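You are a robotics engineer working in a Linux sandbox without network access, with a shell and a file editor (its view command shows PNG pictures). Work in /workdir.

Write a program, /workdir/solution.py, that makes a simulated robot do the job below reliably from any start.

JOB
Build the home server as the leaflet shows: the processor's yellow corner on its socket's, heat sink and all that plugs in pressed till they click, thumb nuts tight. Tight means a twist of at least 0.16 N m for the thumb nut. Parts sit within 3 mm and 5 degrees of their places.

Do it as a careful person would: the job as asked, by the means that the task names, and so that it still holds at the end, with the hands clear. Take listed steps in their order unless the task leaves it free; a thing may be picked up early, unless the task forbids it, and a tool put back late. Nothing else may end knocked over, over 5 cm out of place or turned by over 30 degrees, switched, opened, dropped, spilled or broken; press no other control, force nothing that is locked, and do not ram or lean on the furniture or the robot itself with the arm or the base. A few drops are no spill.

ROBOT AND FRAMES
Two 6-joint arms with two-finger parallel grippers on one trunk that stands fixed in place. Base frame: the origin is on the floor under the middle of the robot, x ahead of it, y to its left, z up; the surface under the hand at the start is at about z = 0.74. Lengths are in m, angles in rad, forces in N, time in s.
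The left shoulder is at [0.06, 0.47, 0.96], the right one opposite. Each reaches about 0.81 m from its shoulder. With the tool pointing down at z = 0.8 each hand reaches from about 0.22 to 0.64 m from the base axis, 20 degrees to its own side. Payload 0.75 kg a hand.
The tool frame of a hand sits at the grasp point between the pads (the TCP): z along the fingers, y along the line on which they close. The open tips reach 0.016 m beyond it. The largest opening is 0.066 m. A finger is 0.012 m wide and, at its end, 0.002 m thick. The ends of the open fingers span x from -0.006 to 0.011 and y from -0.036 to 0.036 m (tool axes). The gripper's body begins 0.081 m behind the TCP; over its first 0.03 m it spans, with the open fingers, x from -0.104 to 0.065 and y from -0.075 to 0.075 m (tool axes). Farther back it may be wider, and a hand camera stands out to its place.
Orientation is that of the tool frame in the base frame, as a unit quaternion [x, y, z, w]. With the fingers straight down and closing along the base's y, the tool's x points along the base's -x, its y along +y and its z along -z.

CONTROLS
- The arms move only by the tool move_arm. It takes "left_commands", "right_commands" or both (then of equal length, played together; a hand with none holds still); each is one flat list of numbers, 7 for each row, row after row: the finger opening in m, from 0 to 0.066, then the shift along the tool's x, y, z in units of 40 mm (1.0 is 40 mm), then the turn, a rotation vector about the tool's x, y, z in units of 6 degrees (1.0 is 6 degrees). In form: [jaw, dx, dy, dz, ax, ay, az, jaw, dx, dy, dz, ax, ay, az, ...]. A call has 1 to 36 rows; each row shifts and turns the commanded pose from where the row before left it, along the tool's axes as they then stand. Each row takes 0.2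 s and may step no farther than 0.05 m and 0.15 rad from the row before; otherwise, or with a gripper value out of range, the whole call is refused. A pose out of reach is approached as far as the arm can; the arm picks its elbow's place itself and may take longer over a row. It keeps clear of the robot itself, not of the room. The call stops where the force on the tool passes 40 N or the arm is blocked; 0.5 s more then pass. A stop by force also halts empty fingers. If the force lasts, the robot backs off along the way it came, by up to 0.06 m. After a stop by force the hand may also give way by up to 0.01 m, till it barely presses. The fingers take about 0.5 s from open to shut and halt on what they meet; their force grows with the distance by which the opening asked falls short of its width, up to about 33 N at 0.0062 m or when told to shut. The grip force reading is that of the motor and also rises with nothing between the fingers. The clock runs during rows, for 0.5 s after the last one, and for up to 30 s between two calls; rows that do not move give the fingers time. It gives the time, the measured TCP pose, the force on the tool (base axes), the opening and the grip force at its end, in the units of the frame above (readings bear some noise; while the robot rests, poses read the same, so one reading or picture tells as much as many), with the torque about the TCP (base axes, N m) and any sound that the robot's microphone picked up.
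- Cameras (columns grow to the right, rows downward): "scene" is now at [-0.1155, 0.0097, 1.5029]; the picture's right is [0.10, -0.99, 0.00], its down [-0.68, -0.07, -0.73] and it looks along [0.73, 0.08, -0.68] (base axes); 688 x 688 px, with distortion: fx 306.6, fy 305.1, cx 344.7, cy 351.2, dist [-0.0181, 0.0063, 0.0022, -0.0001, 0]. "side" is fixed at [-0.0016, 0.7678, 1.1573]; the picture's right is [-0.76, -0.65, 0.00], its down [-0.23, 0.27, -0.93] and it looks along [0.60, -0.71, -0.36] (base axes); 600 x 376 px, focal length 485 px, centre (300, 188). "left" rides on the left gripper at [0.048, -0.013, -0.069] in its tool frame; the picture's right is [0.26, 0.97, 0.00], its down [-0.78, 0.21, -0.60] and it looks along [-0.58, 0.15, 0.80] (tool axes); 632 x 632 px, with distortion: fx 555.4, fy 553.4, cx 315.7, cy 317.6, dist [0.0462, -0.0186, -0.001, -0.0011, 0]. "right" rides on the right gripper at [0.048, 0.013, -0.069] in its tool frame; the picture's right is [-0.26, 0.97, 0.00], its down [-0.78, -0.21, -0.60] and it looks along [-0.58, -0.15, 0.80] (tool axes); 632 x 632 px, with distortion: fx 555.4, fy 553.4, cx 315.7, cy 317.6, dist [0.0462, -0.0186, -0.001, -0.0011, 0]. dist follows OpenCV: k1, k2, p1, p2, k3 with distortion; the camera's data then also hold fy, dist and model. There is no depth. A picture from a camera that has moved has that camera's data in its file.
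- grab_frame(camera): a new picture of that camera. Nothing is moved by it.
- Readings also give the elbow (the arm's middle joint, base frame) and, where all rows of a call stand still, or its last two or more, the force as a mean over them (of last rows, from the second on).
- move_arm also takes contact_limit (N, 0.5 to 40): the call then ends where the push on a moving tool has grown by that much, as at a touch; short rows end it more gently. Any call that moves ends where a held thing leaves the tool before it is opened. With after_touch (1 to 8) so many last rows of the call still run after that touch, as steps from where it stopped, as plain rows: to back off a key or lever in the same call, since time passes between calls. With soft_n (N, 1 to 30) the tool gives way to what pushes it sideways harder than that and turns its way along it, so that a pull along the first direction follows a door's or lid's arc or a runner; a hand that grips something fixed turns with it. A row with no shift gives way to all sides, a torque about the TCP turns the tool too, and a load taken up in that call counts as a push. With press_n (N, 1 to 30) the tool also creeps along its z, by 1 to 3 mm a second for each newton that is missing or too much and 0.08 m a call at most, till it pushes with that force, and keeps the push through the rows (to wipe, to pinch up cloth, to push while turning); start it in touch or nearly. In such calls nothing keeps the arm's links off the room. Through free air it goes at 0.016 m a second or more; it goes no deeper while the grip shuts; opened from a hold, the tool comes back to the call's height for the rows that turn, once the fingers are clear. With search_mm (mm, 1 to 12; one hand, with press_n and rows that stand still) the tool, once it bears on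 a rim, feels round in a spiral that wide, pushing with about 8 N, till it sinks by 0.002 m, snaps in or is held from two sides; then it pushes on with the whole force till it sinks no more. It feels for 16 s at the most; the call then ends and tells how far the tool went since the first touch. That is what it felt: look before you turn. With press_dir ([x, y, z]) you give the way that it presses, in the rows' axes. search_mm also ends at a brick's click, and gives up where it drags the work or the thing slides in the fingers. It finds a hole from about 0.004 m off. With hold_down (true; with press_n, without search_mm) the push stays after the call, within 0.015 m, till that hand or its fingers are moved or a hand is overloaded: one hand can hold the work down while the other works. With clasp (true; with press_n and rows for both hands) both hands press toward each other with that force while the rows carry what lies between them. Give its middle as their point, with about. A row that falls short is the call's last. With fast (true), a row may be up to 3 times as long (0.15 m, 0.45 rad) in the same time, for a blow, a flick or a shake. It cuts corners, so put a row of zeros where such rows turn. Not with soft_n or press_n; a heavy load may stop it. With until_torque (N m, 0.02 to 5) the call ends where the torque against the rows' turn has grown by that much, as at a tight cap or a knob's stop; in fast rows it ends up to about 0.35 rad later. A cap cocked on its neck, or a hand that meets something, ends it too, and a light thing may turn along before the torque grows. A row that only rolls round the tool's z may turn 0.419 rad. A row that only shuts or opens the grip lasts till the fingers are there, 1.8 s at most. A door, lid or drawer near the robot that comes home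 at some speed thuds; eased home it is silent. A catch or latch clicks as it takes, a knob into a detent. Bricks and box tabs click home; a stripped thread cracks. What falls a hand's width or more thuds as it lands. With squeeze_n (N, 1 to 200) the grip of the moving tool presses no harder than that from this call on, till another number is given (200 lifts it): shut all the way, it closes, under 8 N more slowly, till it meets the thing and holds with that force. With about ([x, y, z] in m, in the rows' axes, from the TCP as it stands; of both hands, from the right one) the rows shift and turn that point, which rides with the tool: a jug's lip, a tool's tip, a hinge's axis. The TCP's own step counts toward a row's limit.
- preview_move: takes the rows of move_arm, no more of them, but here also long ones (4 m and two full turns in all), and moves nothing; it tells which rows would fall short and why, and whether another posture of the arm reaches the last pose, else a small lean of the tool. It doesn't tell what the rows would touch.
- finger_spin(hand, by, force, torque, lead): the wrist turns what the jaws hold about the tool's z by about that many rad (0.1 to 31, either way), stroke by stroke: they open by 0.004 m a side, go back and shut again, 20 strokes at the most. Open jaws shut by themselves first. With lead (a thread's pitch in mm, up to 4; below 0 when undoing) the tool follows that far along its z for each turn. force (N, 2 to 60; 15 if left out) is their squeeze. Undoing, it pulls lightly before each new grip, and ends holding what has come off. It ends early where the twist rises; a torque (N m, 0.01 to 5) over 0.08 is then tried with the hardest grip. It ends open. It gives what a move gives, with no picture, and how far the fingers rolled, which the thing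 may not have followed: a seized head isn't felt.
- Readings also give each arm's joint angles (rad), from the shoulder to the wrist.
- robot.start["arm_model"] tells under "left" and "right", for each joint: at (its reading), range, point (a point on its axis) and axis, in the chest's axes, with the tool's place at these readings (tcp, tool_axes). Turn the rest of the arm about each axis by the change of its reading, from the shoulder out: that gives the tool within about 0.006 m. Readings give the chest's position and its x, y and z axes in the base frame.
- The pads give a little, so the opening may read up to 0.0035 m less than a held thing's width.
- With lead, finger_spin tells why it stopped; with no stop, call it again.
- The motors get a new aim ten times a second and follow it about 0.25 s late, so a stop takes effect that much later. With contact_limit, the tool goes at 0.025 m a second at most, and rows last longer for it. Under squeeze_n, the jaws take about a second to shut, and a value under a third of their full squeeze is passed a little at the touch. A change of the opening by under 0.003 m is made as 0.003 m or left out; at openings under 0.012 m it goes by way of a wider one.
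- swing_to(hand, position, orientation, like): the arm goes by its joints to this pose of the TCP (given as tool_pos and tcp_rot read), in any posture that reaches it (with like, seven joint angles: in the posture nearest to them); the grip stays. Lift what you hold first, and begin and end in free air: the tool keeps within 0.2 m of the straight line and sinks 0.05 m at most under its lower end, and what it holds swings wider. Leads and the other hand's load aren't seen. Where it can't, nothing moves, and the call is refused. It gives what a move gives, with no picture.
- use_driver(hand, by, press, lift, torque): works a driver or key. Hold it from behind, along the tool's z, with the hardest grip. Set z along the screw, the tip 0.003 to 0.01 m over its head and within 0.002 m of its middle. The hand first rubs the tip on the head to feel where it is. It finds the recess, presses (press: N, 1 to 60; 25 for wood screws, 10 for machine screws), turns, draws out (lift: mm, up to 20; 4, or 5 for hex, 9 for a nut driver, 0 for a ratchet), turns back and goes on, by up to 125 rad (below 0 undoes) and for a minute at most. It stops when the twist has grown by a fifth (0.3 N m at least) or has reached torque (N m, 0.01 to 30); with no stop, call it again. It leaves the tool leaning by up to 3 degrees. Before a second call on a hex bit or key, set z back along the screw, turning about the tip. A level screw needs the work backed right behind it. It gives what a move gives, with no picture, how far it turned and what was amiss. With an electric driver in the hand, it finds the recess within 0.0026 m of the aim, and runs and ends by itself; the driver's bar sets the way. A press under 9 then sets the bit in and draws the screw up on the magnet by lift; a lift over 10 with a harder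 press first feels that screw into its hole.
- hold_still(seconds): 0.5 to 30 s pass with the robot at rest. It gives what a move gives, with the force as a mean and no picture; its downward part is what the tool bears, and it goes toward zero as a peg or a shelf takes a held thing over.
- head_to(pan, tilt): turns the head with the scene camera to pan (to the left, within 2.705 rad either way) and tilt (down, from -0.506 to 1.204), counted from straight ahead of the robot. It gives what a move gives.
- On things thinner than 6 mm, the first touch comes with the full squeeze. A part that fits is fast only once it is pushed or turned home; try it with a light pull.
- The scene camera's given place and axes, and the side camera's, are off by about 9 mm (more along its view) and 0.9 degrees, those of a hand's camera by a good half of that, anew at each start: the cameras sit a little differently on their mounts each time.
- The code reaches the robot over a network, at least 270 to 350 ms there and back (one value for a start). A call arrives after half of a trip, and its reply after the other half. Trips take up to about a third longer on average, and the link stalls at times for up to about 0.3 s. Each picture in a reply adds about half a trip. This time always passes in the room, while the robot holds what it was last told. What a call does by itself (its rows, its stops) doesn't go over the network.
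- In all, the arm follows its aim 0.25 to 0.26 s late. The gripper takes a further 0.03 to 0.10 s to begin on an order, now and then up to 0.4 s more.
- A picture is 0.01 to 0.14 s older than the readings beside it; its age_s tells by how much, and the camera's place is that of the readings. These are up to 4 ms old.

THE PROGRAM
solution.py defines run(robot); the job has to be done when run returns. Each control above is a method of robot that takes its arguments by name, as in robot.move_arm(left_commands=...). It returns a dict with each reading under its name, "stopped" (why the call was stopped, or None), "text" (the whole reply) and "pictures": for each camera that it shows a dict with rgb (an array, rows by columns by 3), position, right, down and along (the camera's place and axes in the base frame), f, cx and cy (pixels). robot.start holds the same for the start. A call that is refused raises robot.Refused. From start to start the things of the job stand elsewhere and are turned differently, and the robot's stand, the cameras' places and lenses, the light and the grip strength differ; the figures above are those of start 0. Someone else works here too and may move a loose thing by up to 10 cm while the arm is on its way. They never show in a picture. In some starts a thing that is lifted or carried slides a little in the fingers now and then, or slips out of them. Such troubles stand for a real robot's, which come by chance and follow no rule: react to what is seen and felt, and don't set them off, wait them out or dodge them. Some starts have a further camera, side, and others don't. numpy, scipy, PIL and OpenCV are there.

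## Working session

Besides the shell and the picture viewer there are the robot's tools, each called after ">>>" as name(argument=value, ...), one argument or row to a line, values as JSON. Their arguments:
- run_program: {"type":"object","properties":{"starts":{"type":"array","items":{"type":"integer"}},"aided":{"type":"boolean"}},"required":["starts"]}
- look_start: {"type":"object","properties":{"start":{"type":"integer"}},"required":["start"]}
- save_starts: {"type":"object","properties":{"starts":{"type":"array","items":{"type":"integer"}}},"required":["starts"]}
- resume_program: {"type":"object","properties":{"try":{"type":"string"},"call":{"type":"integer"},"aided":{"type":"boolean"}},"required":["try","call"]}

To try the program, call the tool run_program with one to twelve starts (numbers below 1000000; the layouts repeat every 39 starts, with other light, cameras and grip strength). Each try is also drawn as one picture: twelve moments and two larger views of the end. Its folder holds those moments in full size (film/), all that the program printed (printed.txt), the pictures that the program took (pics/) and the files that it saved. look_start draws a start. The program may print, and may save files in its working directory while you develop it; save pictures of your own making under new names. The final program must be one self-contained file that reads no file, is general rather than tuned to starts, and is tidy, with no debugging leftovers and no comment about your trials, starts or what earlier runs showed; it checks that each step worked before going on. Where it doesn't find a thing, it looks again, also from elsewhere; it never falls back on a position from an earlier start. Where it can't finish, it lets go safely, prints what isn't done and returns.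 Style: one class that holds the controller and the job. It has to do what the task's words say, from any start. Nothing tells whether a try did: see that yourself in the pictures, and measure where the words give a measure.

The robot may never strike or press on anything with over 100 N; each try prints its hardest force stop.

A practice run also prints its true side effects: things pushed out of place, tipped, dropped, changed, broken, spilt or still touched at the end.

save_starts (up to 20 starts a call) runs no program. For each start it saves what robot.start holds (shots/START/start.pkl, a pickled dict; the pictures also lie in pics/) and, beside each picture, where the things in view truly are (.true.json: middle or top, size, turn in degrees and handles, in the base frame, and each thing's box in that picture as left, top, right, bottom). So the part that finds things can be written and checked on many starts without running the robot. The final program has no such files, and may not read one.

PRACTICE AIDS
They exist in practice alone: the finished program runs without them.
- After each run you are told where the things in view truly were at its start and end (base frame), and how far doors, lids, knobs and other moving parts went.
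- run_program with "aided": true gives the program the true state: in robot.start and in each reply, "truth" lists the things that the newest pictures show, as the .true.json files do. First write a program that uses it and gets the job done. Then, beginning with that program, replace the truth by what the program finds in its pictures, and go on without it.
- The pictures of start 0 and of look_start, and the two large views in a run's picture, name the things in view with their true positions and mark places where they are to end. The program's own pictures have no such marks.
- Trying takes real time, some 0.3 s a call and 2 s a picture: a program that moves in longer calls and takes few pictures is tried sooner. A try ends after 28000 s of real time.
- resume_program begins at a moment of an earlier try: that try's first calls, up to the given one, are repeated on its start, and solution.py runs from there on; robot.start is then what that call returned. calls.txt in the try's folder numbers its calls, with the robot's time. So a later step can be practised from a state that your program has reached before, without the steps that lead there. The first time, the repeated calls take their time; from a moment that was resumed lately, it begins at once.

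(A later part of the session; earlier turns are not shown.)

```bash
cd /workdir && cat src/30_models.py
```

```text
# ---------------------------------------------------------------- the things' shapes (mm; X right, Y away, Z up)

TABLE, WOOD, HOLDER = (135, 150, 155), (190, 165, 115), (170, 145, 100)
BLACK, GREY, GOLD, COPPER = (42, 44, 46), (75, 75, 80), (190, 150, 50), (195, 120, 60)
BRASS, SHADED_BRASS, BORE = (205, 160, 35), (90, 60, 12), (60, 38, 10)
SHINY = (np.nan,) * 3  # may show in any colour
GLASS = (0.7, 0.76, 0.82)  # lets this share of the colour behind it through
SIGNS = (-1, 1)
POSTS = {"far left": (-102, 82), "near left": (-102, -82), "far right": (102, 82), "near right": (102, -82)}
SOCKET = (-52, -40)
YELLOW_CORNER = np.array([-14, -14, 4]) * MM


def block(x, y, z, colour, trust=1.0, is_round=False):
    return {"low": np.array([min(x), min(y), min(z)], float), "high": np.array([max(x), max(y), max(z)], float),
            "colour": colour, "trust": trust, "round": is_round, "shade": 0.62}


def slab(x, y, half_x, half_y, z, colour, trust=1.0):
    return block((x - half_x, x + half_x), (y - half_y, y + half_y), z, colour, trust)


def rod(x, y, radius, z, colour, trust=1.0):
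    return block((x - radius, x + radius), (y - radius, y + radius), z, colour, trust, True)


def moved(blocks, by):
    return [{**b, "low": b["low"] + by, "high": b["high"] + by} for b in blocks]


def guides(x, y, half_x, half_y, depth, wall, z, colour, trust=1.0):
    """The two U-shaped guides that take a card's ends."""
    blocks = []
    for end in SIGNS:
        outer = y + end * half_y
        blocks.append(block((x - half_x, x + half_x), (outer, outer - end * wall), z, colour, trust))
        blocks += [block((x + s * half_x, x + s * (half_x - wall)), (outer, outer - end * depth), z, colour, trust)
                   for s in SIGNS]
    return blocks


def card(thick, long, tall, tongue, colour, tray, slot, mouth):
    half = long / 2
    blocks = [slab(0, 0, thick / 2, half, (5.8, tall), colour), block((-0.9, 0.9), tongue, (0, 5.8), GOLD, 0.4),
              block((-thick / 2 - 0.1, thick / 2 + 0.1), (-half - 0.1, 8.5 - half), (tall - 8.5, tall + 0.1), GREY)]
    return {"kind": "card", "blocks": blocks, "size": (thick, long, tall), "on": "parts tray",
            "home": (*tray, 5), "seat": (*slot, 16.5), "mouth": mouth, "entry": mouth - 21.5}


def tube(post, across):
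    return {"kind": "tube", "size": (14, 14, 118), "on": "cover tray", "home": (across, 108, 4),
            "blocks": [rod(0, 0, 7.1, (1, 118), (60, 60, 62)), rod(0, 0, 7.1, (0, 1), (60, 60, 62), 3),
                       rod(0, 0, 3.4, (117, 118.05), (10, 10, 10))],
            "seat": (*POSTS[post], 8), "entry": 132}


def nut(post, tray):
    return {"kind": "nut", "size": (24, 24, 14), "on": "parts tray", "home": (*tray, 4),
            "blocks": [{**rod(0, 0, 12.25, (4.2, 14), BRASS), "shade": np.nan},
                       {**rod(0, 0, 6.7, (0, 4.2), BRASS, 2), "shade": 1},
                       rod(0, 0, 3.3, (13, 14.05), BORE), rod(0, 0, 3, (-0.05, 1), BORE, 3)],
            "seat": (*POSTS[post], 130), "entry": 10}


PARTS = {
    "processor": {
        "kind": "processor", "size": (36, 36, 4), "on": "parts tray", "home": (85, 5, 16), "seat": (*SOCKET, 21),
        "entry": 3, "blocks": [slab(0, 0, 18, 18, (0, 4), (182, 187, 192))]},
    "heat sink": {
        "kind": "heat sink", "size": (50, 50, 30), "on": "parts tray", "home": (-70, -95, 4), "seat": (*SOCKET, 26),
        "entry": 11,
        "blocks": [slab(0, 0, 25, 25, (0, 5), (60, 36, 18)), slab(0, 0, 38, 7, (0, 4), COPPER, 2),
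                   *(rod(s * 32, 0, 2.8, (3, 4.05), (70, 70, 45), 2) for s in SIGNS),
                   *({**slab(3.5 * k, 0, 0.5, 25, (5, 30), COPPER, 1 if abs(k) == 7 else 0.15), "shade": 0.3}
                     for k in range(-7, 8))]},
    "first memory module": card(5, 68, 35, (-29, 29), (110, 70, 150), (-95, 5), (8, -40), 32),
    "second memory module": card(5, 68, 35, (-29, 29), (110, 70, 150), (-55, 5), (35, -40), 32),
    "controller card": card(5, 62, 65, (-26, -4), (205, 208, 200), (25, 5), (72, 41), 36),
    "network card": card(5, 62, 60, (-26, -4), (55, 140, 140), (-15, 5), (64, -40), 36),
    "boot stick": {
        "kind": "stick", "size": (8, 18, 41), "on": "parts tray", "home": (85, 100, 4.5), "seat": (-76, 41, 16.5),
        "entry": 7.5,
        "blocks": [slab(0, 0, 3.9, 8.9, (8, 41), (215, 120, 55)), slab(0, 0, 1.5, 4.3, (0, 8), SHINY, 0.4)]},
    "grey drive": card(7, 70, 105, (-29, 4), (165, 168, 172), (-55, 100), (39, 41), 52),
    "blue drive": card(7, 70, 105, (-29, 4), (70, 100, 185), (25, 100), (11, 41), 52),
    "yellow drive": card(7, 70, 105, (-29, 4), (215, 185, 55), (-95, 100), (-17, 41), 52),
    "red drive": card(7, 70, 105, (-29, 4), (190, 70, 70), (-15, 100), (-45, 41), 52),
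    **{f"{post} spacer tube": tube(post, across) for post, across in zip(POSTS, (-90, 30, -30, 90))},
    "clear cover": {
        "kind": "cover", "size": (230, 190, 26), "on": "cover tray", "home": (0, -40, 18), "seat": (0, 0, 126),
        "entry": 14,
        "blocks": [slab(0, 0, 115, 95, (3.7, 4), GLASS), slab(0, 0, 34, 6.4, (4, 26), SHINY, 2),
                   *(rod(x, y, 3.9, (3, 4.05), SHINY) for x, y in POSTS.values())]},
    **{f"{post} thumb nut": nut(post, tray) for post, tray in (("far right", (85, -115)), ("near right", (85, -60)),
                                                               ("near left", (25, -115)), ("far left", (25, -60)))},
}
TRAYS = ("parts tray", "cover tray")
CARDS = [part for part in PARTS.values() if part["kind"] == "card"]


def chassis_blocks():
    x, y = SOCKET
    blocks = [slab(0, 0, 115, 95, (0, 8), GREY), slab(0, 0, 93, 83, (14, 16.1), (60, 135, 90)),
              slab(x, y, 21.5, 21.5, (16, 21), GREY), slab(-76, 41, 4.6, 7.6, (16, 24.2), SHINY, 0.5)]
    blocks += [rod(*post, 2.9, (8, 140), SHINY, 0.6) for post in POSTS.values()]
    blocks += [rod(x + s * 32, y, 2, (16, 37), SHINY, 0.5) for s in SIGNS]
    for s, t in itertools.product(SIGNS, SIGNS):
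        blocks += [block((x + s * 21.5, x + s * a), (y + t * 21.5, y + t * b), (21, 24), GREY)
                   for a, b in ((19.4, 11), (11, 19.4))]
    for part in CARDS:
        (thick, long, _), (x, y, _) = part["size"], part["seat"]
        blocks += guides(x, y, thick / 2 + 3.3, long / 2 + 3.35, 7, 2, (16, part["mouth"]), BLACK)
        blocks.append(slab(x, y, thick / 2 + 0.3, long / 2 + 1, (16, 22), BLACK))
    return blocks


def tray_blocks():
    return [slab(0, 0, 128, 148, (0, 4), WOOD, 0),
            *(slab(s * 128.25, 0, 1.75, 144, (0, 12), WOOD, 0.5) for s in SIGNS),
            *(slab(0, s * 148.25, 124, 1.75, (0, 12), WOOD, 0.5) for s in SIGNS)]


def holder_blocks():
    blocks = [slab(85, 5, 14, 14, (4, 16), HOLDER, 0.2), slab(85, 100, 7, 11, (4, 12), HOLDER, 0.2)]
    for part in CARDS:
        (thick, long, _), (x, y, _) = part["size"], part["home"]
        blocks += guides(x, y, thick / 2 + 5, long / 2 + 5, 10, 4.6, (4, 23.7), HOLDER, 0.5)
    return blocks


def rack_blocks():
    rails = [slab(0, -40 + s * 50, 100, 5, (4, 18), WOOD, 0.3) for s in SIGNS]
    return rails + [rod(*part["home"][:2], 2.7, (4, 37), WOOD, 0) for part in PARTS.values() if part["kind"] == "tube"]


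SHAPES = {"chassis": chassis_blocks(), "parts tray": tray_blocks() + holder_blocks(),
          "cover tray": tray_blocks() + rack_blocks(),
          **{name: part["blocks"] for name, part in PARTS.items()}}

STAND = [block((100, 190), (-400, 400), (780, 835), GREY)]

# A finger's sections, from the tip back: z, x from, x to, and how far its two faces lie outside the opening.
FINGER = np.array([(16, -0.2, 7.8, 0, 1.8), (-36, -26, 18.5, 4, 24), (-42, -28, 24, 4.5, 25),
                   (-47, -29, 27, 5, 25), (-52, -29, 28, 5.5, 25), (-57, -25, 24, 6, 25)])


def hand_blocks(side, gap):
    """The gripper, its two cameras and the wrist in the tool's frame, with the fingers gap (m) apart."""
    blocks = [block((-29, 23), (-75, 75), (-75, -96), GREY, 0), block((-35, 33), (-75, 75), (-96, -101), GREY, 0),
              slab(44, -16 if side == "left" else 16, 23, 17, (-70, -95), GREY, 0),
              block((-108, -30), (-22, 22), (-96, -136), GREY, 0), slab(-3, 0, 33, 30, (-101, -230), GREY, 0)]
    for front, back in itertools.pairwise((16, 11, 5, -3, -12, -24, -40, -75)):
        low, high, _, thick = (np.interp(-max(back, -52), -FINGER[:, 0], column) for column in FINGER[:, 1:].T)
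        blocks += [block((low, high), (s * gap / MM / 2, s * (gap / MM / 2 + thick)), (front, back), GREY, 0)
                   for s in SIGNS]
    return blocks


def bounds(blocks):
    return np.array([b["low"] for b in blocks]) * MM, np.array([b["high"] for b in blocks]) * MM


def skin(blocks, spacing=6.0):
    """Points on the blocks' sides and tops."""
    points = []
    for b in blocks:
        counts = np.maximum(np.ceil((b["high"] - b["low"]) / spacing).astype(int), 1) + 1
        share = np.stack(np.meshgrid(*(np.linspace(0, 1, n) for n in counts)), -1).reshape(-1, 3)
        share = share[(share[:, :2] % 1 == 0).any(1) | (share[:, 2] == 1)]
        if b["round"]:
            away = share[:, :2] - 0.5
            share[:, :2] = 0.5 + away * np.minimum(1, 0.5 / np.maximum(np.linalg.norm(away, axis=1), 1e-6))[:, None]
        points.append(b["low"] + share * (b["high"] - b["low"]))
    points = np.concatenate(points)
    return points[np.unique(np.round(points / 2), axis=0, return_index=True)[1]] * MM


def room_around(boxes, pose, points, far=0.03):
    """How far (up to far) the points are from the boxes and the boxes' corners from the table; negative inside."""
    low, high = boxes
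    lowest = pose[2, 3] + np.minimum(low * pose[2, :3], high * pose[2, :3]).sum(1).min()
    near = carry(inv(pose), points[points[:, 2] > lowest - far]).astype(np.float32)
    near = near[((near > low.min(0) - far) & (near < high.max(0) + far)).all(1)][:, None]
    if not len(near):
        return min(far, lowest - TABLE_Z)
    outside = np.maximum(low.astype(np.float32) - near, near - high.astype(np.float32))
    distance = np.sqrt((np.maximum(outside, 0) ** 2).sum(2)) + np.minimum(outside.max(2), 0)
    return min(far, lowest - TABLE_Z, float(distance.min()))


def grip_at(point, heading, tilt):
    """The tool's pose with the middle of its tips' ends at point (mm), leaning by tilt towards heading (degrees)."""
    axes = rot("z", heading * DEG) @ rot("y", -tilt * DEG) @ DOWN
    return frame((np.array(point, float) - axes @ (3, 0, 16)) * MM, axes)


def grips_of(name, at_home):
    """The ways to hold a part: the tool's pose in its frame, the width between the pads, and a cost.

    At home the processor lies on a pedestal, which lets the fingertips reach past its underside.
    Away from home a nut may lie any way up, and if need be it is held at any slant."""
    kind, (across, long, tall) = PARTS[name]["kind"], PARTS[name]["size"]
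    grips = []
    if kind == "card":
        depth = 17 if tall < 40 else 22
        for heading, tilt, along in itertools.product((90, -90), range(0, 41, 8), (-12, -6, 0, 6, 12)):
            ahead = along + np.sign(heading) * depth / 2 * np.tan(tilt * DEG)
            grips.append((grip_at((0, ahead, tall - depth), heading, tilt), across, tilt / 60 + abs(along) / 50))
    elif kind == "tube":
        grips = [(grip_at((13 * np.sin(tilt * DEG), 0, tall - 26 + tilt / 8), 0, tilt), across, tilt / 120)
                 for tilt in range(0, 61, 6)]
    elif kind == "cover":
        grips = [(grip_at((8 * np.tan(tilt * DEG), 0, 8), 0, tilt), 12.8, tilt / 60) for tilt in range(0, 37, 6)]
    elif kind == "nut":
        grips = [(frame((0, 0, 0.019), DOWN), across, 0)]
        grips += [(grip_at((tilt / 10, 0, 3 + tilt / 14), 0, tilt), across, 0.7 + tilt / 40) for tilt in (8, 16)]
        grips += [(spot((0, 0, 9.1)) @ frame(axes=rot("y", tilt * DEG)) @ grip_at((0, 0, -depth), 0, 0), across, 3)
                  for tilt in range(-170, 181, 10) for depth in [5.5 if abs(tilt) < 135 else 2] if not at_home]
    else:
        low = {"processor": 0.5 - 3.5 * at_home, "heat sink": 12, "stick": 24}[kind]
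        for heading, tilt in itertools.product((0, 90, 180, 270), range(0, 25, 6)):
            width = across if heading % 180 else long
            grips.append((grip_at((0, 0, low + 4 * np.sin(tilt * DEG)), heading, tilt), width, tilt / 60))
    return [(pose, width * MM, cost) for pose, width, cost in grips]


def handles_of(name):
    """The ways to hold the chassis by a post, or a tray by its outer rim, so as to slide it; each with a cost."""
    grips = []
    if name != "chassis":
        outward, stances = -1 if name == "parts tray" else 1, ((0, 0), (10, 0), (15, 0), (30, 0), (0, 20))
        for along, heading, (tilt, lean) in itertools.product(range(-80, 101, 5), (90, -90), stances):
            rim = frame(np.array([outward * 128.25, along, 6 + lean / 40]) * MM, rot("y", outward * lean * DEG))
            grips.append((rim @ grip_at((0, 0, 4 * np.sin(tilt * DEG)), heading, tilt),
                          abs(along - 10) / 70 + tilt / 90 + lean / 10))
        return grips
    for (x, y), heading, tilt in itertools.product(POSTS.values(), range(0, 360, 20), (0, 25, 40, 55)):
        ahead = rot("z", heading * DEG)[:, 0] * (9 * np.sin(tilt * DEG) + 2 * (tilt > 0))
        grips.append((grip_at(ahead + (x, y, 58 - tilt / 4), heading, tilt), abs(tilt - 25) / 100))
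    return grips


def inner_rim(tray, sign):
    """How far (y) a tray reaches towards the middle from the left (sign 1) or the right (sign -1)."""
    return sign * (sign * carry(tray, [(s * 0.13, t * 0.15, 0) for s in SIGNS for t in SIGNS])[:, 1]).min()


def kind_of(name):
    return PARTS[name]["kind"] if name in PARTS else name


def hand_for(name):
    """The hand that fits a part: the one beside its tray or, for a nut, beside its post."""
    on_right = PARTS[name]["seat"][0] > 0 if kind_of(name) == "nut" else PARTS[name]["on"] == "cover tray"
    return SIDES[on_right]


def nut_lying(heading, tilt):
    """The pose of a nut that lies with its disc over the origin, tilted from upright towards heading (degrees)."""
    height = {0: 9.1, 180: 4.9}.get(tilt, 12.1) * MM
    return frame(height * UP, rot("z", heading * DEG) @ rot("y", tilt * DEG)) @ spot((0, 0, -9.1))


def turns_of(name):
    """The turns about its upright axis that leave a part the same."""
    count = {"tube": 24, "nut": 12, "cover": 2}.get(kind_of(name), 1)
    return [frame(axes=rot("z", 2 * np.pi * k / count)) for k in range(count)]
```

```bash
cd /workdir && cat src/40_vision.py
```

```text
# ---------------------------------------------------------------- seeing

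def camera_pose(pic):
    u, _, vt = np.linalg.svd(np.c_[pic["right"], pic["down"], pic["along"]])
    return frame(pic["position"], u @ vt)


def pixels(pic, points):
    """Where points, given in the camera's frame, show in its picture."""
    depth = np.maximum(points[..., 2], 1e-3)
    x, y = np.clip(points[..., 0] / depth, -2, 2), np.clip(points[..., 1] / depth, -2, 2)
    k1, k2, p1, p2, k3 = pic.get("dist", np.zeros(5))
    r2 = np.minimum(x * x + y * y, 2.5)
    gain = 1 + r2 * (k1 + r2 * (k2 + r2 * k3))
    u = x * gain + 2 * p1 * x * y + p2 * (r2 + 2 * x * x)
    v = y * gain + p1 * (r2 + 2 * y * y) + 2 * p2 * x * y
    return np.stack([pic["f"] * u + pic["cx"], pic.get("fy", pic["f"]) * v + pic["cy"]], -1)


def sight_lines(pic, uv):
    lens = np.array([[pic["f"], 0, pic["cx"]], [0, pic.get("fy", pic["f"]), pic["cy"]], [0, 0, 1]])
    flat = cv2.undistortPoints(np.asarray(uv, float).reshape(-1, 1, 2), lens,
                               np.asarray(pic.get("dist", np.zeros(5)), float)).reshape(-1, 2)
    return np.c_[flat, np.ones(len(flat))]


def brass_mask(pic):
    """Is 1 where a hand's picture has the colour of brass."""
    _, green, blue = cv2.split(smooth(pic, 1.5))
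    mask = (blue < 0.56 * green) & (green > 25) & (pic["hidden"] == 0)
    return cv2.morphologyEx(mask.astype(np.uint8), cv2.MORPH_CLOSE, np.ones((11, 11)))


def likeness(pic, mask, points):
    """How well (0 to 1) the hull of points, given in the camera's frame, coincides with a patch of a mask."""
    hull = cv2.convexHull(pixels(pic, points).astype(np.int32))
    inside = cv2.fillConvexPoly(np.zeros_like(mask), hull, 1)
    fringe = cv2.dilate(inside, np.ones((15, 15))) - inside
    return min((mask & inside).sum() / (cv2.contourArea(hull) + (mask & fringe).sum() + 1), 1)


def finger_mask(pic, eye, gap):
    """Is 1 where the fingers show in a hand's picture; eye is the camera's pose in the tool's frame."""
    mask = np.zeros(pic["rgb"].shape[:2], np.uint8)
    for sign, sections in itertools.product(SIGNS, (FINGER[:2], FINGER[1:])):
        corners = [(x, sign * (gap / MM / 2 + t), z) for z, *sizes in sections for x in sizes[:2] for t in sizes[2:]]
        corners = carry(inv(eye), np.array(corners) * MM)
        share = np.linspace(0, 1, 9)[:, None, None, None]
        points = (corners[:, None] * share + corners * (1 - share)).reshape(-1, 3)
        points = points[points[:, 2] > 0.003]
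        cv2.fillConvexPoly(mask, cv2.convexHull(pixels(pic, points).astype(np.int32)), 1)
    return mask


def solid(blocks, spacing=2.5):
    """A rigid model of boxes and upright rods, with points along the edges that are to be matched."""
    low, high = bounds(blocks)
    model = {"low": low, "high": high, "round": np.array([b["round"] for b in blocks]),
             "colour": np.array([b["colour"] for b in blocks], float),
             "trust": np.array([b["trust"] for b in blocks], float), "shade": np.array([b["shade"] for b in blocks]),
             "spacing": spacing}
    size = (model["high"] - model["low"]) / MM
    which, share, along = [], [], []
    for k in np.flatnonzero(model["trust"] > 0):
        if model["round"][k]:
            count = max(10, int(np.pi * size[k, 0] / spacing))
            a = np.arange(count) * 2 * np.pi / count
            for level in (0, 1):
                which.append(np.full(count, k))
                share.append(np.c_[0.5 + 0.5 * np.cos(a), 0.5 + 0.5 * np.sin(a), np.full(count, level)])
                along.append(np.c_[-np.sin(a), np.cos(a), np.zeros(count)])
            continue
        for axis in range(3):
            count = int(size[k, axis] / spacing / (1 + size[k, axis] / 150) + 0.4)
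            for corner in ((0, 0), (0, 1), (1, 0), (1, 1)) if count else ():
                row = np.insert(np.tile(np.array(corner, float), (count, 1)), axis,
                                (np.arange(count) + 0.5) / count, 1)
                which.append(np.full(count, k))
                share.append(row)
                along.append(np.tile(np.eye(3)[axis], (count, 1)))
    model["edges"] = [np.concatenate(part) for part in (which, share, along)] if which else None
    return model


def trace(scene, lines):
    """Depth and colour of what the sight lines meet first; scene lists (model, its pose in the camera)."""
    depth = np.full(len(lines), np.inf)
    colour = np.tile(np.array(TABLE, float), (len(lines), 1))
    for model, pose in scene:
        eye = inv(pose)[:3, 3].astype(np.float32)
        way = (lines @ pose[:3, :3]).astype(np.float32)
        way[np.abs(way) < 1e-7] = 1e-7
        ends = (np.stack([model["low"].min(0), model["high"].max(0)])[:, None] - eye) / way
        some = np.flatnonzero(ends.min(0).max(1) < ends.max(0).min(1))
        if not len(some):
            continue
        way = way[some]
        low, high = (model["low"] - eye).astype(np.float32), (model["high"] - eye).astype(np.float32)
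        enter, leave = [], []
        for axis in range(3):
            a, b = low[:, axis] / way[:, axis, None], high[:, axis] / way[:, axis, None]
            enter.append(np.minimum(a, b))
            leave.append(np.maximum(a, b))
        side_in, side_out = np.maximum(enter[0], enter[1]), np.minimum(leave[0], leave[1])
        rods = model["round"]
        if rods.any():
            middle, radius = (low[rods, :2] + high[rods, :2]) / 2, (high[rods, 0] - low[rods, 0]) / 2
            square = (way[:, :2] ** 2).sum(1)[:, None]
            miss = way[:, :1] * middle[:, 1] - way[:, 1:2] * middle[:, 0]
            room = radius ** 2 * square - miss ** 2
            half, nearest = np.sqrt(np.maximum(room, 0)) / square, way[:, :2] @ middle.T / square
            side_in[:, rods], side_out[:, rods] = np.where(room > 0, nearest - half, np.inf), nearest + half
        first = np.maximum(side_in, enter[2])
        first[(first >= np.minimum(side_out, leave[2])) | (first < 0.005)] = np.inf
        k = first.argmin(1)
        rows = np.arange(len(k))
        front = first[rows, k] < depth[some]
        end_face = enter[2][rows, k] >= side_in[rows, k]
        depth[some[front]] = first[rows, k][front]
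        paint = model["colour"][k] * np.where(end_face, 1.0, model["shade"][k])[:, None]
        colour[some[front]] = np.where(paint < 1, paint * colour[some], paint)[front]
    return depth, colour


def outline(pic, model, pose, others=(), most=900):
    """The model's edge points that should show, each with its normal and the colour step across it."""
    which, share, along = model["edges"]
    eye = inv(pose)[:3, 3]
    for k in np.flatnonzero(model["round"] & (model["trust"] > 0)):
        size = model["high"][k] - model["low"][k]
        count = int(size[2] / MM / model["spacing"] / 1.5)
        away = eye[:2] - (model["low"][k, :2] + size[:2] / 2)
        if count and norm(away) > size[0]:
            for side in (-1, 1):
                a = np.arctan2(away[1], away[0]) + side * np.arccos(size[0] / 2 / norm(away))
                rim = np.tile([0.5 + 0.5 * np.cos(a), 0.5 + 0.5 * np.sin(a)], (count, 1))
                which = np.r_[which, np.full(count, k)]
                share = np.r_[share, np.c_[rim, (np.arange(count) + 0.5) / count]]
                along = np.r_[along, np.tile([0.0, 0.0, 1.0], (count, 1))]
    points = model["low"][which] + share * (model["high"] - model["low"])[which]
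    seen = carry(pose, points)
    uv = pixels(pic, seen)
    height, width = pic["rgb"].shape[:2]
    keep = (seen[:, 2] > 0.02) & (uv > 4).all(1) & (uv[:, 0] < width - 5) & (uv[:, 1] < height - 5)
    if "hidden" in pic:
        at = np.clip(uv.astype(int), 0, [width - 1, height - 1])
        keep &= pic["hidden"][at[:, 1], at[:, 0]] == 0
    keep = np.flatnonzero(keep)
    if len(keep) > 3 * most:
        keep = keep[np.random.default_rng(0).permutation(len(keep))[:3 * most]]
    which, share, points, seen, uv = which[keep], share[keep], points[keep], seen[keep], uv[keep]
    step = pixels(pic, seen + 1e-4 * along[keep] @ pose[:3, :3].T) - uv
    normal = np.c_[step[:, 1], -step[:, 0]] / np.maximum(np.linalg.norm(step, axis=1), 1e-9)[:, None]
    line, aside = seen / seen[:, 2:], np.c_[normal / pic["f"], np.zeros(len(uv))]
    scene = [*others, (model, pose)]
    depth, colour = trace(scene, np.r_[line - 1.3 * aside, line + 1.3 * aside])
    depth, colour = depth.reshape(2, -1), colour.reshape(2, -1, 3)
    gap = (depth - seen[:, 2]) / seen[:, 2]
    change = colour[1] - colour[0]
    shiny = np.isnan(change[:, 0])
    strength = np.where(shiny, 60, np.linalg.norm(np.nan_to_num(change), axis=1))
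    free = trace(scene, line)[0] > seen[:, 2] * 0.994
    good = np.flatnonzero(free & (gap.min(0) > -0.03) & (np.abs(gap).min(0) < 0.05) & (strength > 15))
    weight = model["trust"][which] * np.minimum(strength / 60, 1) * np.where(share[:, 2] == 1, 1, 0.5)
    return {"points": points[good], "normal": normal[good], "uv": uv[good], "shiny": shiny[good],
            "change": np.nan_to_num(change[good]) / strength[good, None], "weight": weight[good],
            "line": 27 * which[good] + ((share[good] > 0.01).astype(int) + (share[good] > 0.99)) @ [9, 3, 1]}


def smooth(pic, blur):
    """The picture, blurred and brought to a common brightness."""
    key = ("smooth", blur)
    if key not in pic:
        image = cv2.GaussianBlur(pic["rgb"].astype(np.float32), (0, 0), blur)
        pic[key] = image * (170 / max(float(np.percentile(image[::8, ::8], 92)), 40))
    return pic[key]


def edge_response(steps, edges):
    """How well colour steps (edges by places by 3) agree with those that the model expects."""
    size = np.linalg.norm(steps, axis=-1)
    agree = (steps * edges["change"][:, None]).sum(-1)
    agree = agree - 0.4 * np.sqrt(np.maximum(size ** 2 - agree ** 2, 0))
    return np.maximum(np.where(edges["shiny"][:, None], 0.8 * size, agree), 0)


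def candidates(pic, edges, reach, blur):
    """Offsets along each normal at which the picture has a fitting edge, and their worth (0 to 1)."""
    ticks = np.arange(-reach - 2, reach + 3, dtype=np.float32)
    at = (edges["uv"][:, None] + ticks[None, :, None] * edges["normal"][:, None]).astype(np.float32)
    tangent = (edges["normal"][:, None, ::-1] * [1, -1]).astype(np.float32)
    image = smooth(pic, blur)
    values = sum(cv2.remap(image, at + k * tangent, None, cv2.INTER_LINEAR, borderMode=cv2.BORDER_REPLICATE)
                 for k in (-1.5, 0, 1.5)) / 3
    response = edge_response((values[:, 2:] - values[:, :-2]) / 2, edges)
    before, here, after = response[:, :-2], response[:, 1:-1], response[:, 2:]
    peak = (here > before) & (here >= after)
    offset = ticks[2:-2] + np.where(peak, (after - before) / np.maximum(4 * here - 2 * before - 2 * after, 1e-6), 0)
    return offset, peak * here ** 2 / (here ** 2 + (4.0 / max(blur, 1)) ** 2)


def pixel_rates(pic, pose, edges):
    """How far each edge point moves along its normal for a small twist of the model in its own frame."""
    seen = carry(pose, edges["points"])
    n = edges["normal"] * pic["f"] / seen[:, 2:]
    push = np.c_[n, -(n * seen[:, :2]).sum(1) / seen[:, 2]] @ pose[:3, :3]
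    return np.c_[push, np.cross(edges["points"], push)]


def fit(pic, model, guess, doubt, others=(), reaches=(8, 4, 2), start=None):
    """Draws a model onto the picture's edges, from start or from the guess, whose errors have the covariance doubt.

    The points of one edge share that edge's error, so a long edge counts little more than a short one.
    Gives the pose in the camera, the information that the picture holds on it, and the share of edges found."""
    pose, belief = guess if start is None else start, np.linalg.inv(doubt)
    found = {"pose": pose, "info": np.zeros((6, 6)), "share": 0.0, "count": 0}
    for reach in reaches:
        edges = outline(pic, model, pose, others)
        if len(edges["uv"]) < 8:
            return found
        offset, worth = candidates(pic, edges, reach + 1, 0.8 if reach < 6 else 1.3)
        rates = pixel_rates(pic, pose, edges)
        drift, move = untwist(inv(guess) @ pose), np.zeros(6)
        shared = 0.25 ** 2 + (0.15 * MM * pic["f"] / carry(pose, edges["points"])[:, 2]) ** 2
        for spread in np.geomspace(max(reach / 2, 0.7), max(reach / 6, 0.6), 6):
            near = worth * np.exp(-0.5 * ((offset - (rates @ move)[:, None]) / spread) ** 2)
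            total = near.sum(1)
            aim = (near * offset).sum(1) / np.maximum(total, 1e-9)
            weight = edges["weight"] * total / (total + 0.25) / (1.5 * spread) ** 2
            weight /= 1 + shared * np.bincount(edges["line"], weight)[edges["line"]]
            info = rates.T @ (weight[:, None] * rates)
            move = np.linalg.solve(info + belief, rates.T @ (weight * aim) - belief @ drift)
        pose = pose @ twist(move)
        hit = (worth * (np.abs(offset - (rates @ move)[:, None]) < 1.2)).max(1)
        found = {"pose": pose, "info": info, "count": float(hit @ edges["weight"]), "edges": edges, "hit": hit,
                 "share": float(hit @ edges["weight"] / edges["weight"].sum())}
    return found


def gradients(pic, blur):
    key = ("gradients", blur)
    if key not in pic:
        image = smooth(pic, blur)
        pic[key] = np.stack([cv2.Sobel(image, -1, *order, ksize=3) / 8 for order in ((1, 0), (0, 1))], 2)
    return pic[key]


def sample(edges, count):
    few = np.random.default_rng(1).permutation(len(edges["uv"]))[:count]
    return {key: value[few] for key, value in edges.items()}


def agreement(pic, edges, uv, blur):
    """The share of edges found with the edge points put at uv (edges by guesses by 2), for each guess."""
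    height, width = pic["rgb"].shape[:2]
    at = np.clip(np.rint(uv).astype(np.int32), 0, [width - 1, height - 1])
    both = gradients(pic, blur)[at[..., 1], at[..., 0]]
    normal = edges["normal"].astype(np.float32)[:, None, :, None]
    across = both[:, :, 0] * normal[:, :, 0] + both[:, :, 1] * normal[:, :, 1]
    lengthwise = both[:, :, 0] * normal[:, :, 1] - both[:, :, 1] * normal[:, :, 0]
    response = np.maximum(edge_response(across, edges) - 0.7 * np.linalg.norm(lengthwise, axis=-1), 0)
    return edges["weight"] @ (response / (response + 8.0 / blur)) / edges["weight"].sum()


def seek(pic, model, pose, doubt, others=(), tries=2500, keep=3):
    """Like fit, for a guess that may be many pixels off: tries poses drawn from the doubt and fits the best."""
    edges = outline(pic, model, pose, others)
    if len(edges["uv"]) < 8:
        return fit(pic, model, pose, doubt, others)
    random, edges = np.random.default_rng(1), sample(edges, 140)
    root = np.linalg.cholesky(doubt)
    base = pixels(pic, carry(pose, edges["points"]))
    rates = np.stack([pixels(pic, carry(pose @ twist(0.05 * column), edges["points"])) - base
                      for column in root.T], 1) / 0.05
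    spread = np.sqrt((rates ** 2).sum(1).mean())
    if spread < 2.5:
        return fit(pic, model, pose, doubt, others)
    draws, shrink = random.standard_normal((tries, 6)) * 1.15, 1.0
    draws[0] = 0
    for blur in [b for b in (6.0, 3.5) if b < spread / 2.5] + [2.0]:
        score = agreement(pic, edges, base[:, None] + np.einsum("gk,ekc->egc", draws, rates), blur)
        best = draws[np.argsort(0.002 * (draws ** 2).sum(1) - score)[:25]]
        shrink = min(shrink * 0.6, 1.5 * blur / spread)
        draws = np.repeat(best, tries // 50, 0) + shrink * random.standard_normal((25 * (tries // 50), 6))
        draws[:25] = best
    starts = []
    for draw in best:
        if len(starts) < keep and all(np.abs(np.einsum("k,ekc->ec", draw - s, rates)).mean() > 2.5 for s in starts):
            starts.append(draw)
    fits = [fit(pic, model, pose, doubt, others, (8, 3), pose @ twist(root @ draw)) for draw in starts]
    winner = max(fits, key=lambda found: found["share"])
    return fit(pic, model, pose, doubt, others, (3, 2), winner["pose"])


def scan(pic, model, camera, around, radius, swing, keep=4):
    """The likeliest poses of a thing that stands within radius of the pose around, turned by up to swing."""
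    size = norm(model["high"].max(0)[:2] - model["low"].min(0)[:2]) / 2
    scale = pic["f"] / norm(carry(camera, around[:3, 3]))
    blur = round(max(size * scale / 20, radius * scale / 40, 2.5), 1)
    step = 1.4 * blur / scale
    poses = [around @ frame(axes=rot("z", yaw))
             for yaw in np.linspace(-swing, swing, 2 * int(swing * size / step / 1.3 + 1) + 1)]
    for level, count, most in ((1, int(radius / step), 8 * keep), (2, 3, keep)):
        shifts = np.array([(x, y, 0) for x, y in itertools.product(range(-count, count + 1), repeat=2)
                           if np.hypot(x, y) <= count]) @ around[:3, :3].T * step / level
        options = []
        for pose in poses:
            edges = sample(outline(pic, model, camera @ pose, most=150 * level), 130 * level)
            if len(edges["uv"]) >= 8:
                seen = carry(camera @ pose, edges["points"])[:, None] + shifts @ camera[:3, :3].T
                score = agreement(pic, edges, pixels(pic, seen.astype(np.float32)), blur / level)
                options += [(score[k], shifted(pose, shifts[k])) for k in np.argsort(-score)[:5]]
        best = []
        for _, pose in sorted(options, key=lambda option: -option[0]):
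            if len(best) < most and all(norm(apart(pose, rival) * [1, 1, 1, 0, 0, size]) > 2 * step for rival in best):
                best.append(pose)
        poses = [pose @ frame(axes=rot("z", k * 0.6 * step / size)) for pose in best for k in (-1, 0, 1)]
    return best, step
```

```bash
cd /workdir && sed -n 1,270p src/50_class.py
```

```text
# ---------------------------------------------------------------- the controller and the job

STIFFNESS = np.array([43.0, 265.0, 227.0, 78.0, 37.0, 10.4])
SAG = np.array([0.0, -0.012, -0.006, 0.0, -0.008, 0.0])
SLACK = np.array([0.008, 0.022, 0.016, 0.004, 0.0, 0.008])
STICKY = np.array([True] * 3 + [False] * 3)
LIFTING = np.array([False, True, True, False, False, False])
FICKLE = np.array([0.002, 0.004, 0.004])
STEADY = np.array([0.0006, 0.0008, 0.001, 0.002, 0.002, 0.002])
OPEN, NUT_OPENING = 0.066, 0.037
PINCH = np.array([0.003, 0, 0.008])
TIGHT = 0.21
PLUGS = ("heat sink", "card", "stick")
REACH = {"tube": 0.738, "cover": 0.66, "nut": 0.572}
PLAINLY = {"cover": 0.55, "tube": 0.4, "nut": 0.4, "heat sink": 0.4, "processor": 0.4}


class Trouble(Exception):
    """A step did not work out."""


class ServerBuilder:
    """Keeps a joint estimate of the arms' errors and of all the things' poses, and does the job by it."""

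    def __init__(self, robot):
        self.robot = robot
        start = robot.start
        self.chain = {side: chain_of(start["arm_model"][side], np.array(start["chest position"])) for side in SIDES}
        self.angles, self.gap, self.force = {}, {}, {}
        self.note(start)
        self.trend = {side: np.zeros(6) for side in SIDES}
        self.slack = {side: SLACK.copy() for side in SIDES}
        self.sag = {side: SAG.copy() for side in SIDES}
        self.asked = dict(self.angles)
        self.aim = {side: self.angles[side] + SAG for side in SIDES}
        self.jaw = {side: OPEN for side in SIDES}
        self.held = {side: None for side in SIDES}
        self.mounts = {side: [inv(self.tool_read(side)) @ camera_pose(start["pictures"][side])] for side in SIDES}
        names = [f"{side} {what}" for side in SIDES for what in ("joints", "play", "camera")]
        names += ["scene camera", *SHAPES]
        self.index = {name: slice(6 * k, 6 * k + 6) for k, name in enumerate(names)}
        self.cov = np.zeros((6 * len(names), 6 * len(names)))
        self.value, self.parent = {}, {}
        for side in SIDES:
            self.believe(f"{side} joints", np.zeros(6), np.eye(6) * (1.8 * DEG) ** 2)
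            self.believe(f"{side} play", np.zeros(6), np.eye(6) * 0.0006 ** 2)
            self.believe(f"{side} camera", self.mounts[side][0], spread_of((5, 5, 5, 0.6, 0.6, 0.6)), side)
        self.nested, self.fitted, self.confirmed = set(), set(), set()
        self.cache, self.bound, self.home = {}, {}, {}
        self.stand = skin(STAND, 15)
        self.table_edge = None
        self.heard, self.misses = "", 0

    # ------------------------------------------------------------ what is known

    def believe(self, name, value, doubt, parent=None):
        """Starts anew on one entry of the estimate."""
        at = self.index[name]
        self.value[name], self.parent[name] = value, parent
        self.cov[at, :] = self.cov[:, at] = 0
        self.cov[at, at] = doubt

    def loosen(self, name, doubt):
        self.cov[self.index[name], self.index[name]] += doubt

    def true_angles(self, side):
        return self.angles[side] + self.value[f"{side} joints"] + self.value[f"{side} play"]

    def tool_read(self, side):
        return forward(self.chain[side], self.angles[side])

    def where(self, name):
        """The pose of a hand, a camera or a thing in the base frame."""
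        if name is None:
            return np.eye(4)
        if name in SIDES:
            return forward(self.chain[name], self.true_angles(name))
        return self.where(self.parent[name]) @ self.value[name]

    def rates(self, name):
        """How that pose twists, in its own frame, with the estimate's errors."""
        rates = np.zeros((6, len(self.cov)))
        if name in SIDES:
            own = np.kron(np.eye(2), self.where(name)[:3, :3].T) @ jacobian(self.chain[name], self.true_angles(name))
            rates[:, self.index[f"{name} joints"]] = rates[:, self.index[f"{name} play"]] = own
        elif name is not None:
            rates = adjoint(inv(self.value[name])) @ self.rates(self.parent[name])
            rates[:, self.index[name]] += np.eye(6)
        return rates

    def relative(self, name, base):
        pose = inv(self.where(base)) @ self.where(name)
        return pose, self.rates(name) - adjoint(inv(pose)) @ self.rates(base)

    def support_at(self, place):
        """The chassis for a place over it, or else the tray on that side."""
        if (np.abs(carry(inv(self.where("chassis")), place)[:2]) < (0.115, 0.095)).all():
            return "chassis"
        return TRAYS[int(place[1] < self.where("chassis")[1, 3])]

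    def things(self):
        return [name for name in SHAPES if name in self.value]

    def model(self, name):
        """A thing's edge model, with the parts that sit in their places on it; a nut on its rim has dark faces."""
        riders = tuple((part, part in self.fitted) for part in PARTS
                       if part in self.nested and self.parent[part] == name)
        shaded = kind_of(name) == "nut" and abs(self.where(name)[2, 2]) < 0.3
        if (name, riders, shaded) not in self.cache:
            blocks = [{**b, "colour": SHADED_BRASS} if shaded and b["colour"] == BRASS else b for b in SHAPES[name]]
            for part, fitted in riders:
                blocks += moved(SHAPES[part], PARTS[part]["seat" if fitted else "home"])
            self.cache[name, riders, shaded] = solid(blocks, 1.2 if name in PARTS else 2.5)
        return self.cache[name, riders, shaded]

    def obstacles(self, ignore=()):
        """Points on all the things that stand about."""
        clouds = [self.stand]
        for name in self.things():
            if name not in ignore and self.parent[name] not in SIDES:
                if name not in self.cache:
                    self.cache[name] = skin(SHAPES[name])
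                clouds.append(carry(self.where(name), self.cache[name]))
        return np.concatenate(clouds)

    # ------------------------------------------------------------ looking

    def look(self, camera):
        pic = dict(self.robot.grab_frame(camera=camera)["pictures"][camera])
        pic["camera"] = f"{camera} camera"
        if camera == "scene":
            if pic["camera"] in self.value:
                self.believe(pic["camera"], self.value[pic["camera"]], spread_of((2, 2, 3, 0.15, 0.15, 0.15)))
            else:
                self.believe(pic["camera"], camera_pose(pic), spread_of((7, 7, 12, 0.8, 0.8, 0.8)))
            return pic
        self.mounts[camera].append(inv(self.tool_read(camera)) @ camera_pose(pic))
        first = self.mounts[camera][0]
        mount = first @ twist(np.median([untwist(inv(first) @ later) for later in self.mounts[camera]], 0))
        self.angles[camera] = self.refined(camera, (camera_pose(pic) @ inv(mount))[:3, 3])
        blur = self.cov[self.index[pic["camera"]], self.index[pic["camera"]]][:3, :3].trace() ** 0.5
        size = 2 * int(7 + 3 * blur / MM) + 1
        pic["hidden"] = cv2.dilate(finger_mask(pic, self.value[pic["camera"]], self.gap[camera]),
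                                   cv2.getStructuringElement(cv2.MORPH_ELLIPSE, (size, size)))
        return pic

    def surroundings(self, pic, name):
        """The models of all else that may hide a thing or stand behind it, with their poses in the camera."""
        camera = inv(self.where(pic["camera"]))
        others = [(self.model(thing), camera @ self.where(thing)) for thing in self.things()
                  if thing not in (name, "clear cover") and thing not in self.nested]
        if name in self.nested:
            self.nested.remove(name)
            others = self.surroundings(pic, name)
            self.nested.add(name)
            return others
        return others + [(solid(hand_blocks(side, self.gap[side])), camera @ self.where(side))
                         for side in SIDES if pic["camera"] != f"{side} camera"]

    def match(self, pic, name, extra=0.0):
        """Fits a thing's model to a picture, starting from the estimate; extra widens the search."""
        pose, rates = self.relative(name, pic["camera"])
        doubt = rates @ self.cov @ rates.T + spread_of((0.12, 0.12, 0.12, 0.04, 0.04, 0.04)) + extra
        found = seek(pic, self.model(name), pose, doubt, self.surroundings(pic, name))
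        return {**found, "name": name, "extra": extra, "doubt": doubt, "rates": rates,
                "move": untwist(inv(pose) @ found["pose"])}

    def accept(self, found):
        """Takes a fit into the estimate."""
        self.loosen(found["name"], found["extra"])
        belief = np.linalg.inv(found["doubt"])
        gain = self.cov @ found["rates"].T @ belief
        left = np.linalg.inv(belief + found["info"])
        self.cov -= gain @ (found["doubt"] - left) @ gain.T
        self.cov = (self.cov + self.cov.T) / 2
        step = gain @ found["move"]
        for name, value in self.value.items():
            part = step[self.index[name]]
            self.value[name] = value @ twist(part) if value.ndim == 2 else value + part

    def see(self, pic, name, widths=(0.0,), least=0.4, enough=0.6):
        """Looks for a thing near where it is thought to be, ever more widely; gives the share of it found, or 0."""
        best = None
        for extra in widths:
            found = self.match(pic, name, extra)
            needed = least if best is None else best["share"] + 0.06 + 4 * norm((found["move"] - best["move"])[:3])
            if found["count"] >= 9 and found["share"] >= needed:
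                best = found
                if found["share"] >= enough:
                    break
        if best is None:
            return 0.0
        self.accept(best)
        return best["share"]

    def adopt(self, pic, name, guesses, least, judge=lambda found: found["share"] * min(found["count"] / 30, 1)):
        """Tries guesses at a thing's pose, each with a doubt (base axes) and a handicap, and takes the best fit."""
        before = self.value.get(name), self.parent[name], self.cov.copy()
        taken = [self.where(twin)[:2, 3] for twin in self.things() if twin != name and kind_of(twin) == kind_of(name)]
        points, boxes = self.obstacles(ignore=(name,)), bounds(SHAPES[name])
        best = {"worth": least}
        for guess, doubt, handicap in guesses:
            free = name not in PARTS or room_around(boxes, raised(guess, 0.003), points) > -0.003
            if free and all(norm(guess[:2, 3] - place) > 0.012 for place in taken):
                parent = self.support_at(guess[:3, 3]) if name in PARTS else None
                start = inv(self.where(parent)) @ guess, doubt_in(frame(axes=guess[:3, :3]), doubt), parent
                self.believe(name, *start)
                found = self.match(pic, name)
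                if found["count"] >= 12 and judge(found) - handicap >= best["worth"]:
                    best = {**found, "worth": judge(found) - handicap, "start": start}
        if "start" not in best:
            self.value[name], self.parent[name], self.cov = before
            if before[0] is None:
                del self.value[name]
            return False
        self.believe(name, *best["start"])
        wide = doubt_in(frame(axes=self.where(name)[:3, :3]), spread_of((40, 40, 0, 0, 0, 15)))
        self.accept({**best, "extra": wide, "doubt": best["doubt"] + wide})
        self.nested.discard(name)
        return True

    def hunt(self, pic, name, around, radius, least=0.4, swing=np.pi):
        """Searches a picture for a thing that stands within radius of a pose, turned by up to swing either way."""
        poses, step = scan(pic, self.model(name), inv(self.where(pic["camera"])), around, radius,
                           min(swing, np.pi / len(turns_of(name))))
        # The cover lies flat on its rails or, less likely, aslant on the tray's rim.
        stances = [(3, 1, 0) if name in PARTS else (1, 0.05, 0)]
        stances = [(1, 0.3, 0), (5, 4, 0.08)] if name == "clear cover" else stances
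        return self.adopt(pic, name, [(pose, spread_of((step / MM / 2, step / MM / 2, height, lean, lean, 2)), handicap)
                                      for pose in poses for height, lean, handicap in stances], least)

    def hunt_nut(self, pic, name):
        """Searches a picture's brassy patches for a nut, any way up, on the cover or down beside the chassis."""
        def judge(found):
            return (found["share"] + likeness(pic, mask, carry(found["pose"], points))) / 2

        mask, points, camera = brass_mask(pic), skin(SHAPES[name], 3), self.where(pic["camera"])
        _, _, stats, middles = cv2.connectedComponentsWithStats(mask)
        lines = sight_lines(pic, middles)[(stats[:, 4] > 250) & (stats[:, 2:4].max(1) < 130)]
        stances = [(nut_lying(heading, tilt), lean) for tilt, lean in ((0, 1), (60, 9), (90, 1), (120, 9), (180, 1))
                   for heading in range(0, 360, 30 if tilt % 180 else 360)]
        expected, guesses = self.where(name)[:3, 2], []
        for line, floor in itertools.product(lines @ camera[:3, :3].T, self.where("chassis")[2, 3] + [0.002, 0.13]):
            place = camera[:3, 3] + line * (floor + 0.01 - camera[2, 3]) / min(line[2], -0.1)
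            if (self.support_at(place) == "chassis") == (floor > TABLE_Z + 0.1) and place[0] < 0.68:
                guesses += [(shifted(pose, place - 0.01 * UP), spread_of((2.5, 2.5, 2, lean, lean, 10)),
                             lean / 200 - 0.035 * (pose[:3, 2] @ expected > 0.9)) for pose, lean in stances]
        return self.adopt(pic, name, guesses, 0.68, judge)

    def mark_agrees(self, pic):
        """Whether the processor's yellow corner shows where the estimate has it; if not, the estimate is turned."""
        name, turns = "processor", [frame(axes=rot("z", k * np.pi / 2)) for k in range(4)]
        pose = self.relative(name, pic["camera"])[0]
        uv = pixels(pic, np.array([[carry(pose @ turn, YELLOW_CORNER) for turn in turns]])).astype(np.float32)
        yellow = cv2.remap(smooth(pic, 1.5), uv, None, cv2.INTER_LINEAR)[0] @ (0.5, 0.5, -1)
        if yellow.argmax():
            self.believe(name, self.value[name] @ turns[yellow.argmax()], spread_of([1] * 6), self.parent[name])
            self.nested.discard(name)
        return yellow[0] - yellow[1:].max() > 20

    def locate(self, pic, name, least=0.4):
        """Looks for a thing where it was and, if it is not plainly there, wherever it may have been pushed to."""
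        plain = 0.38 if name == "chassis" and "clear cover" in self.fitted else 0.5
        share = self.see(pic, name, [spread_of((s, s, 0, 0, 0, s / 3)) for s in (0.5, 4)], least, plain)
        if share > plain:
            return True
        return self.hunt(pic, name, self.where(name), 0.11, max(share + 0.12, plain - 0.05), 30 * DEG) or share > 0

    # ------------------------------------------------------------ moving
```

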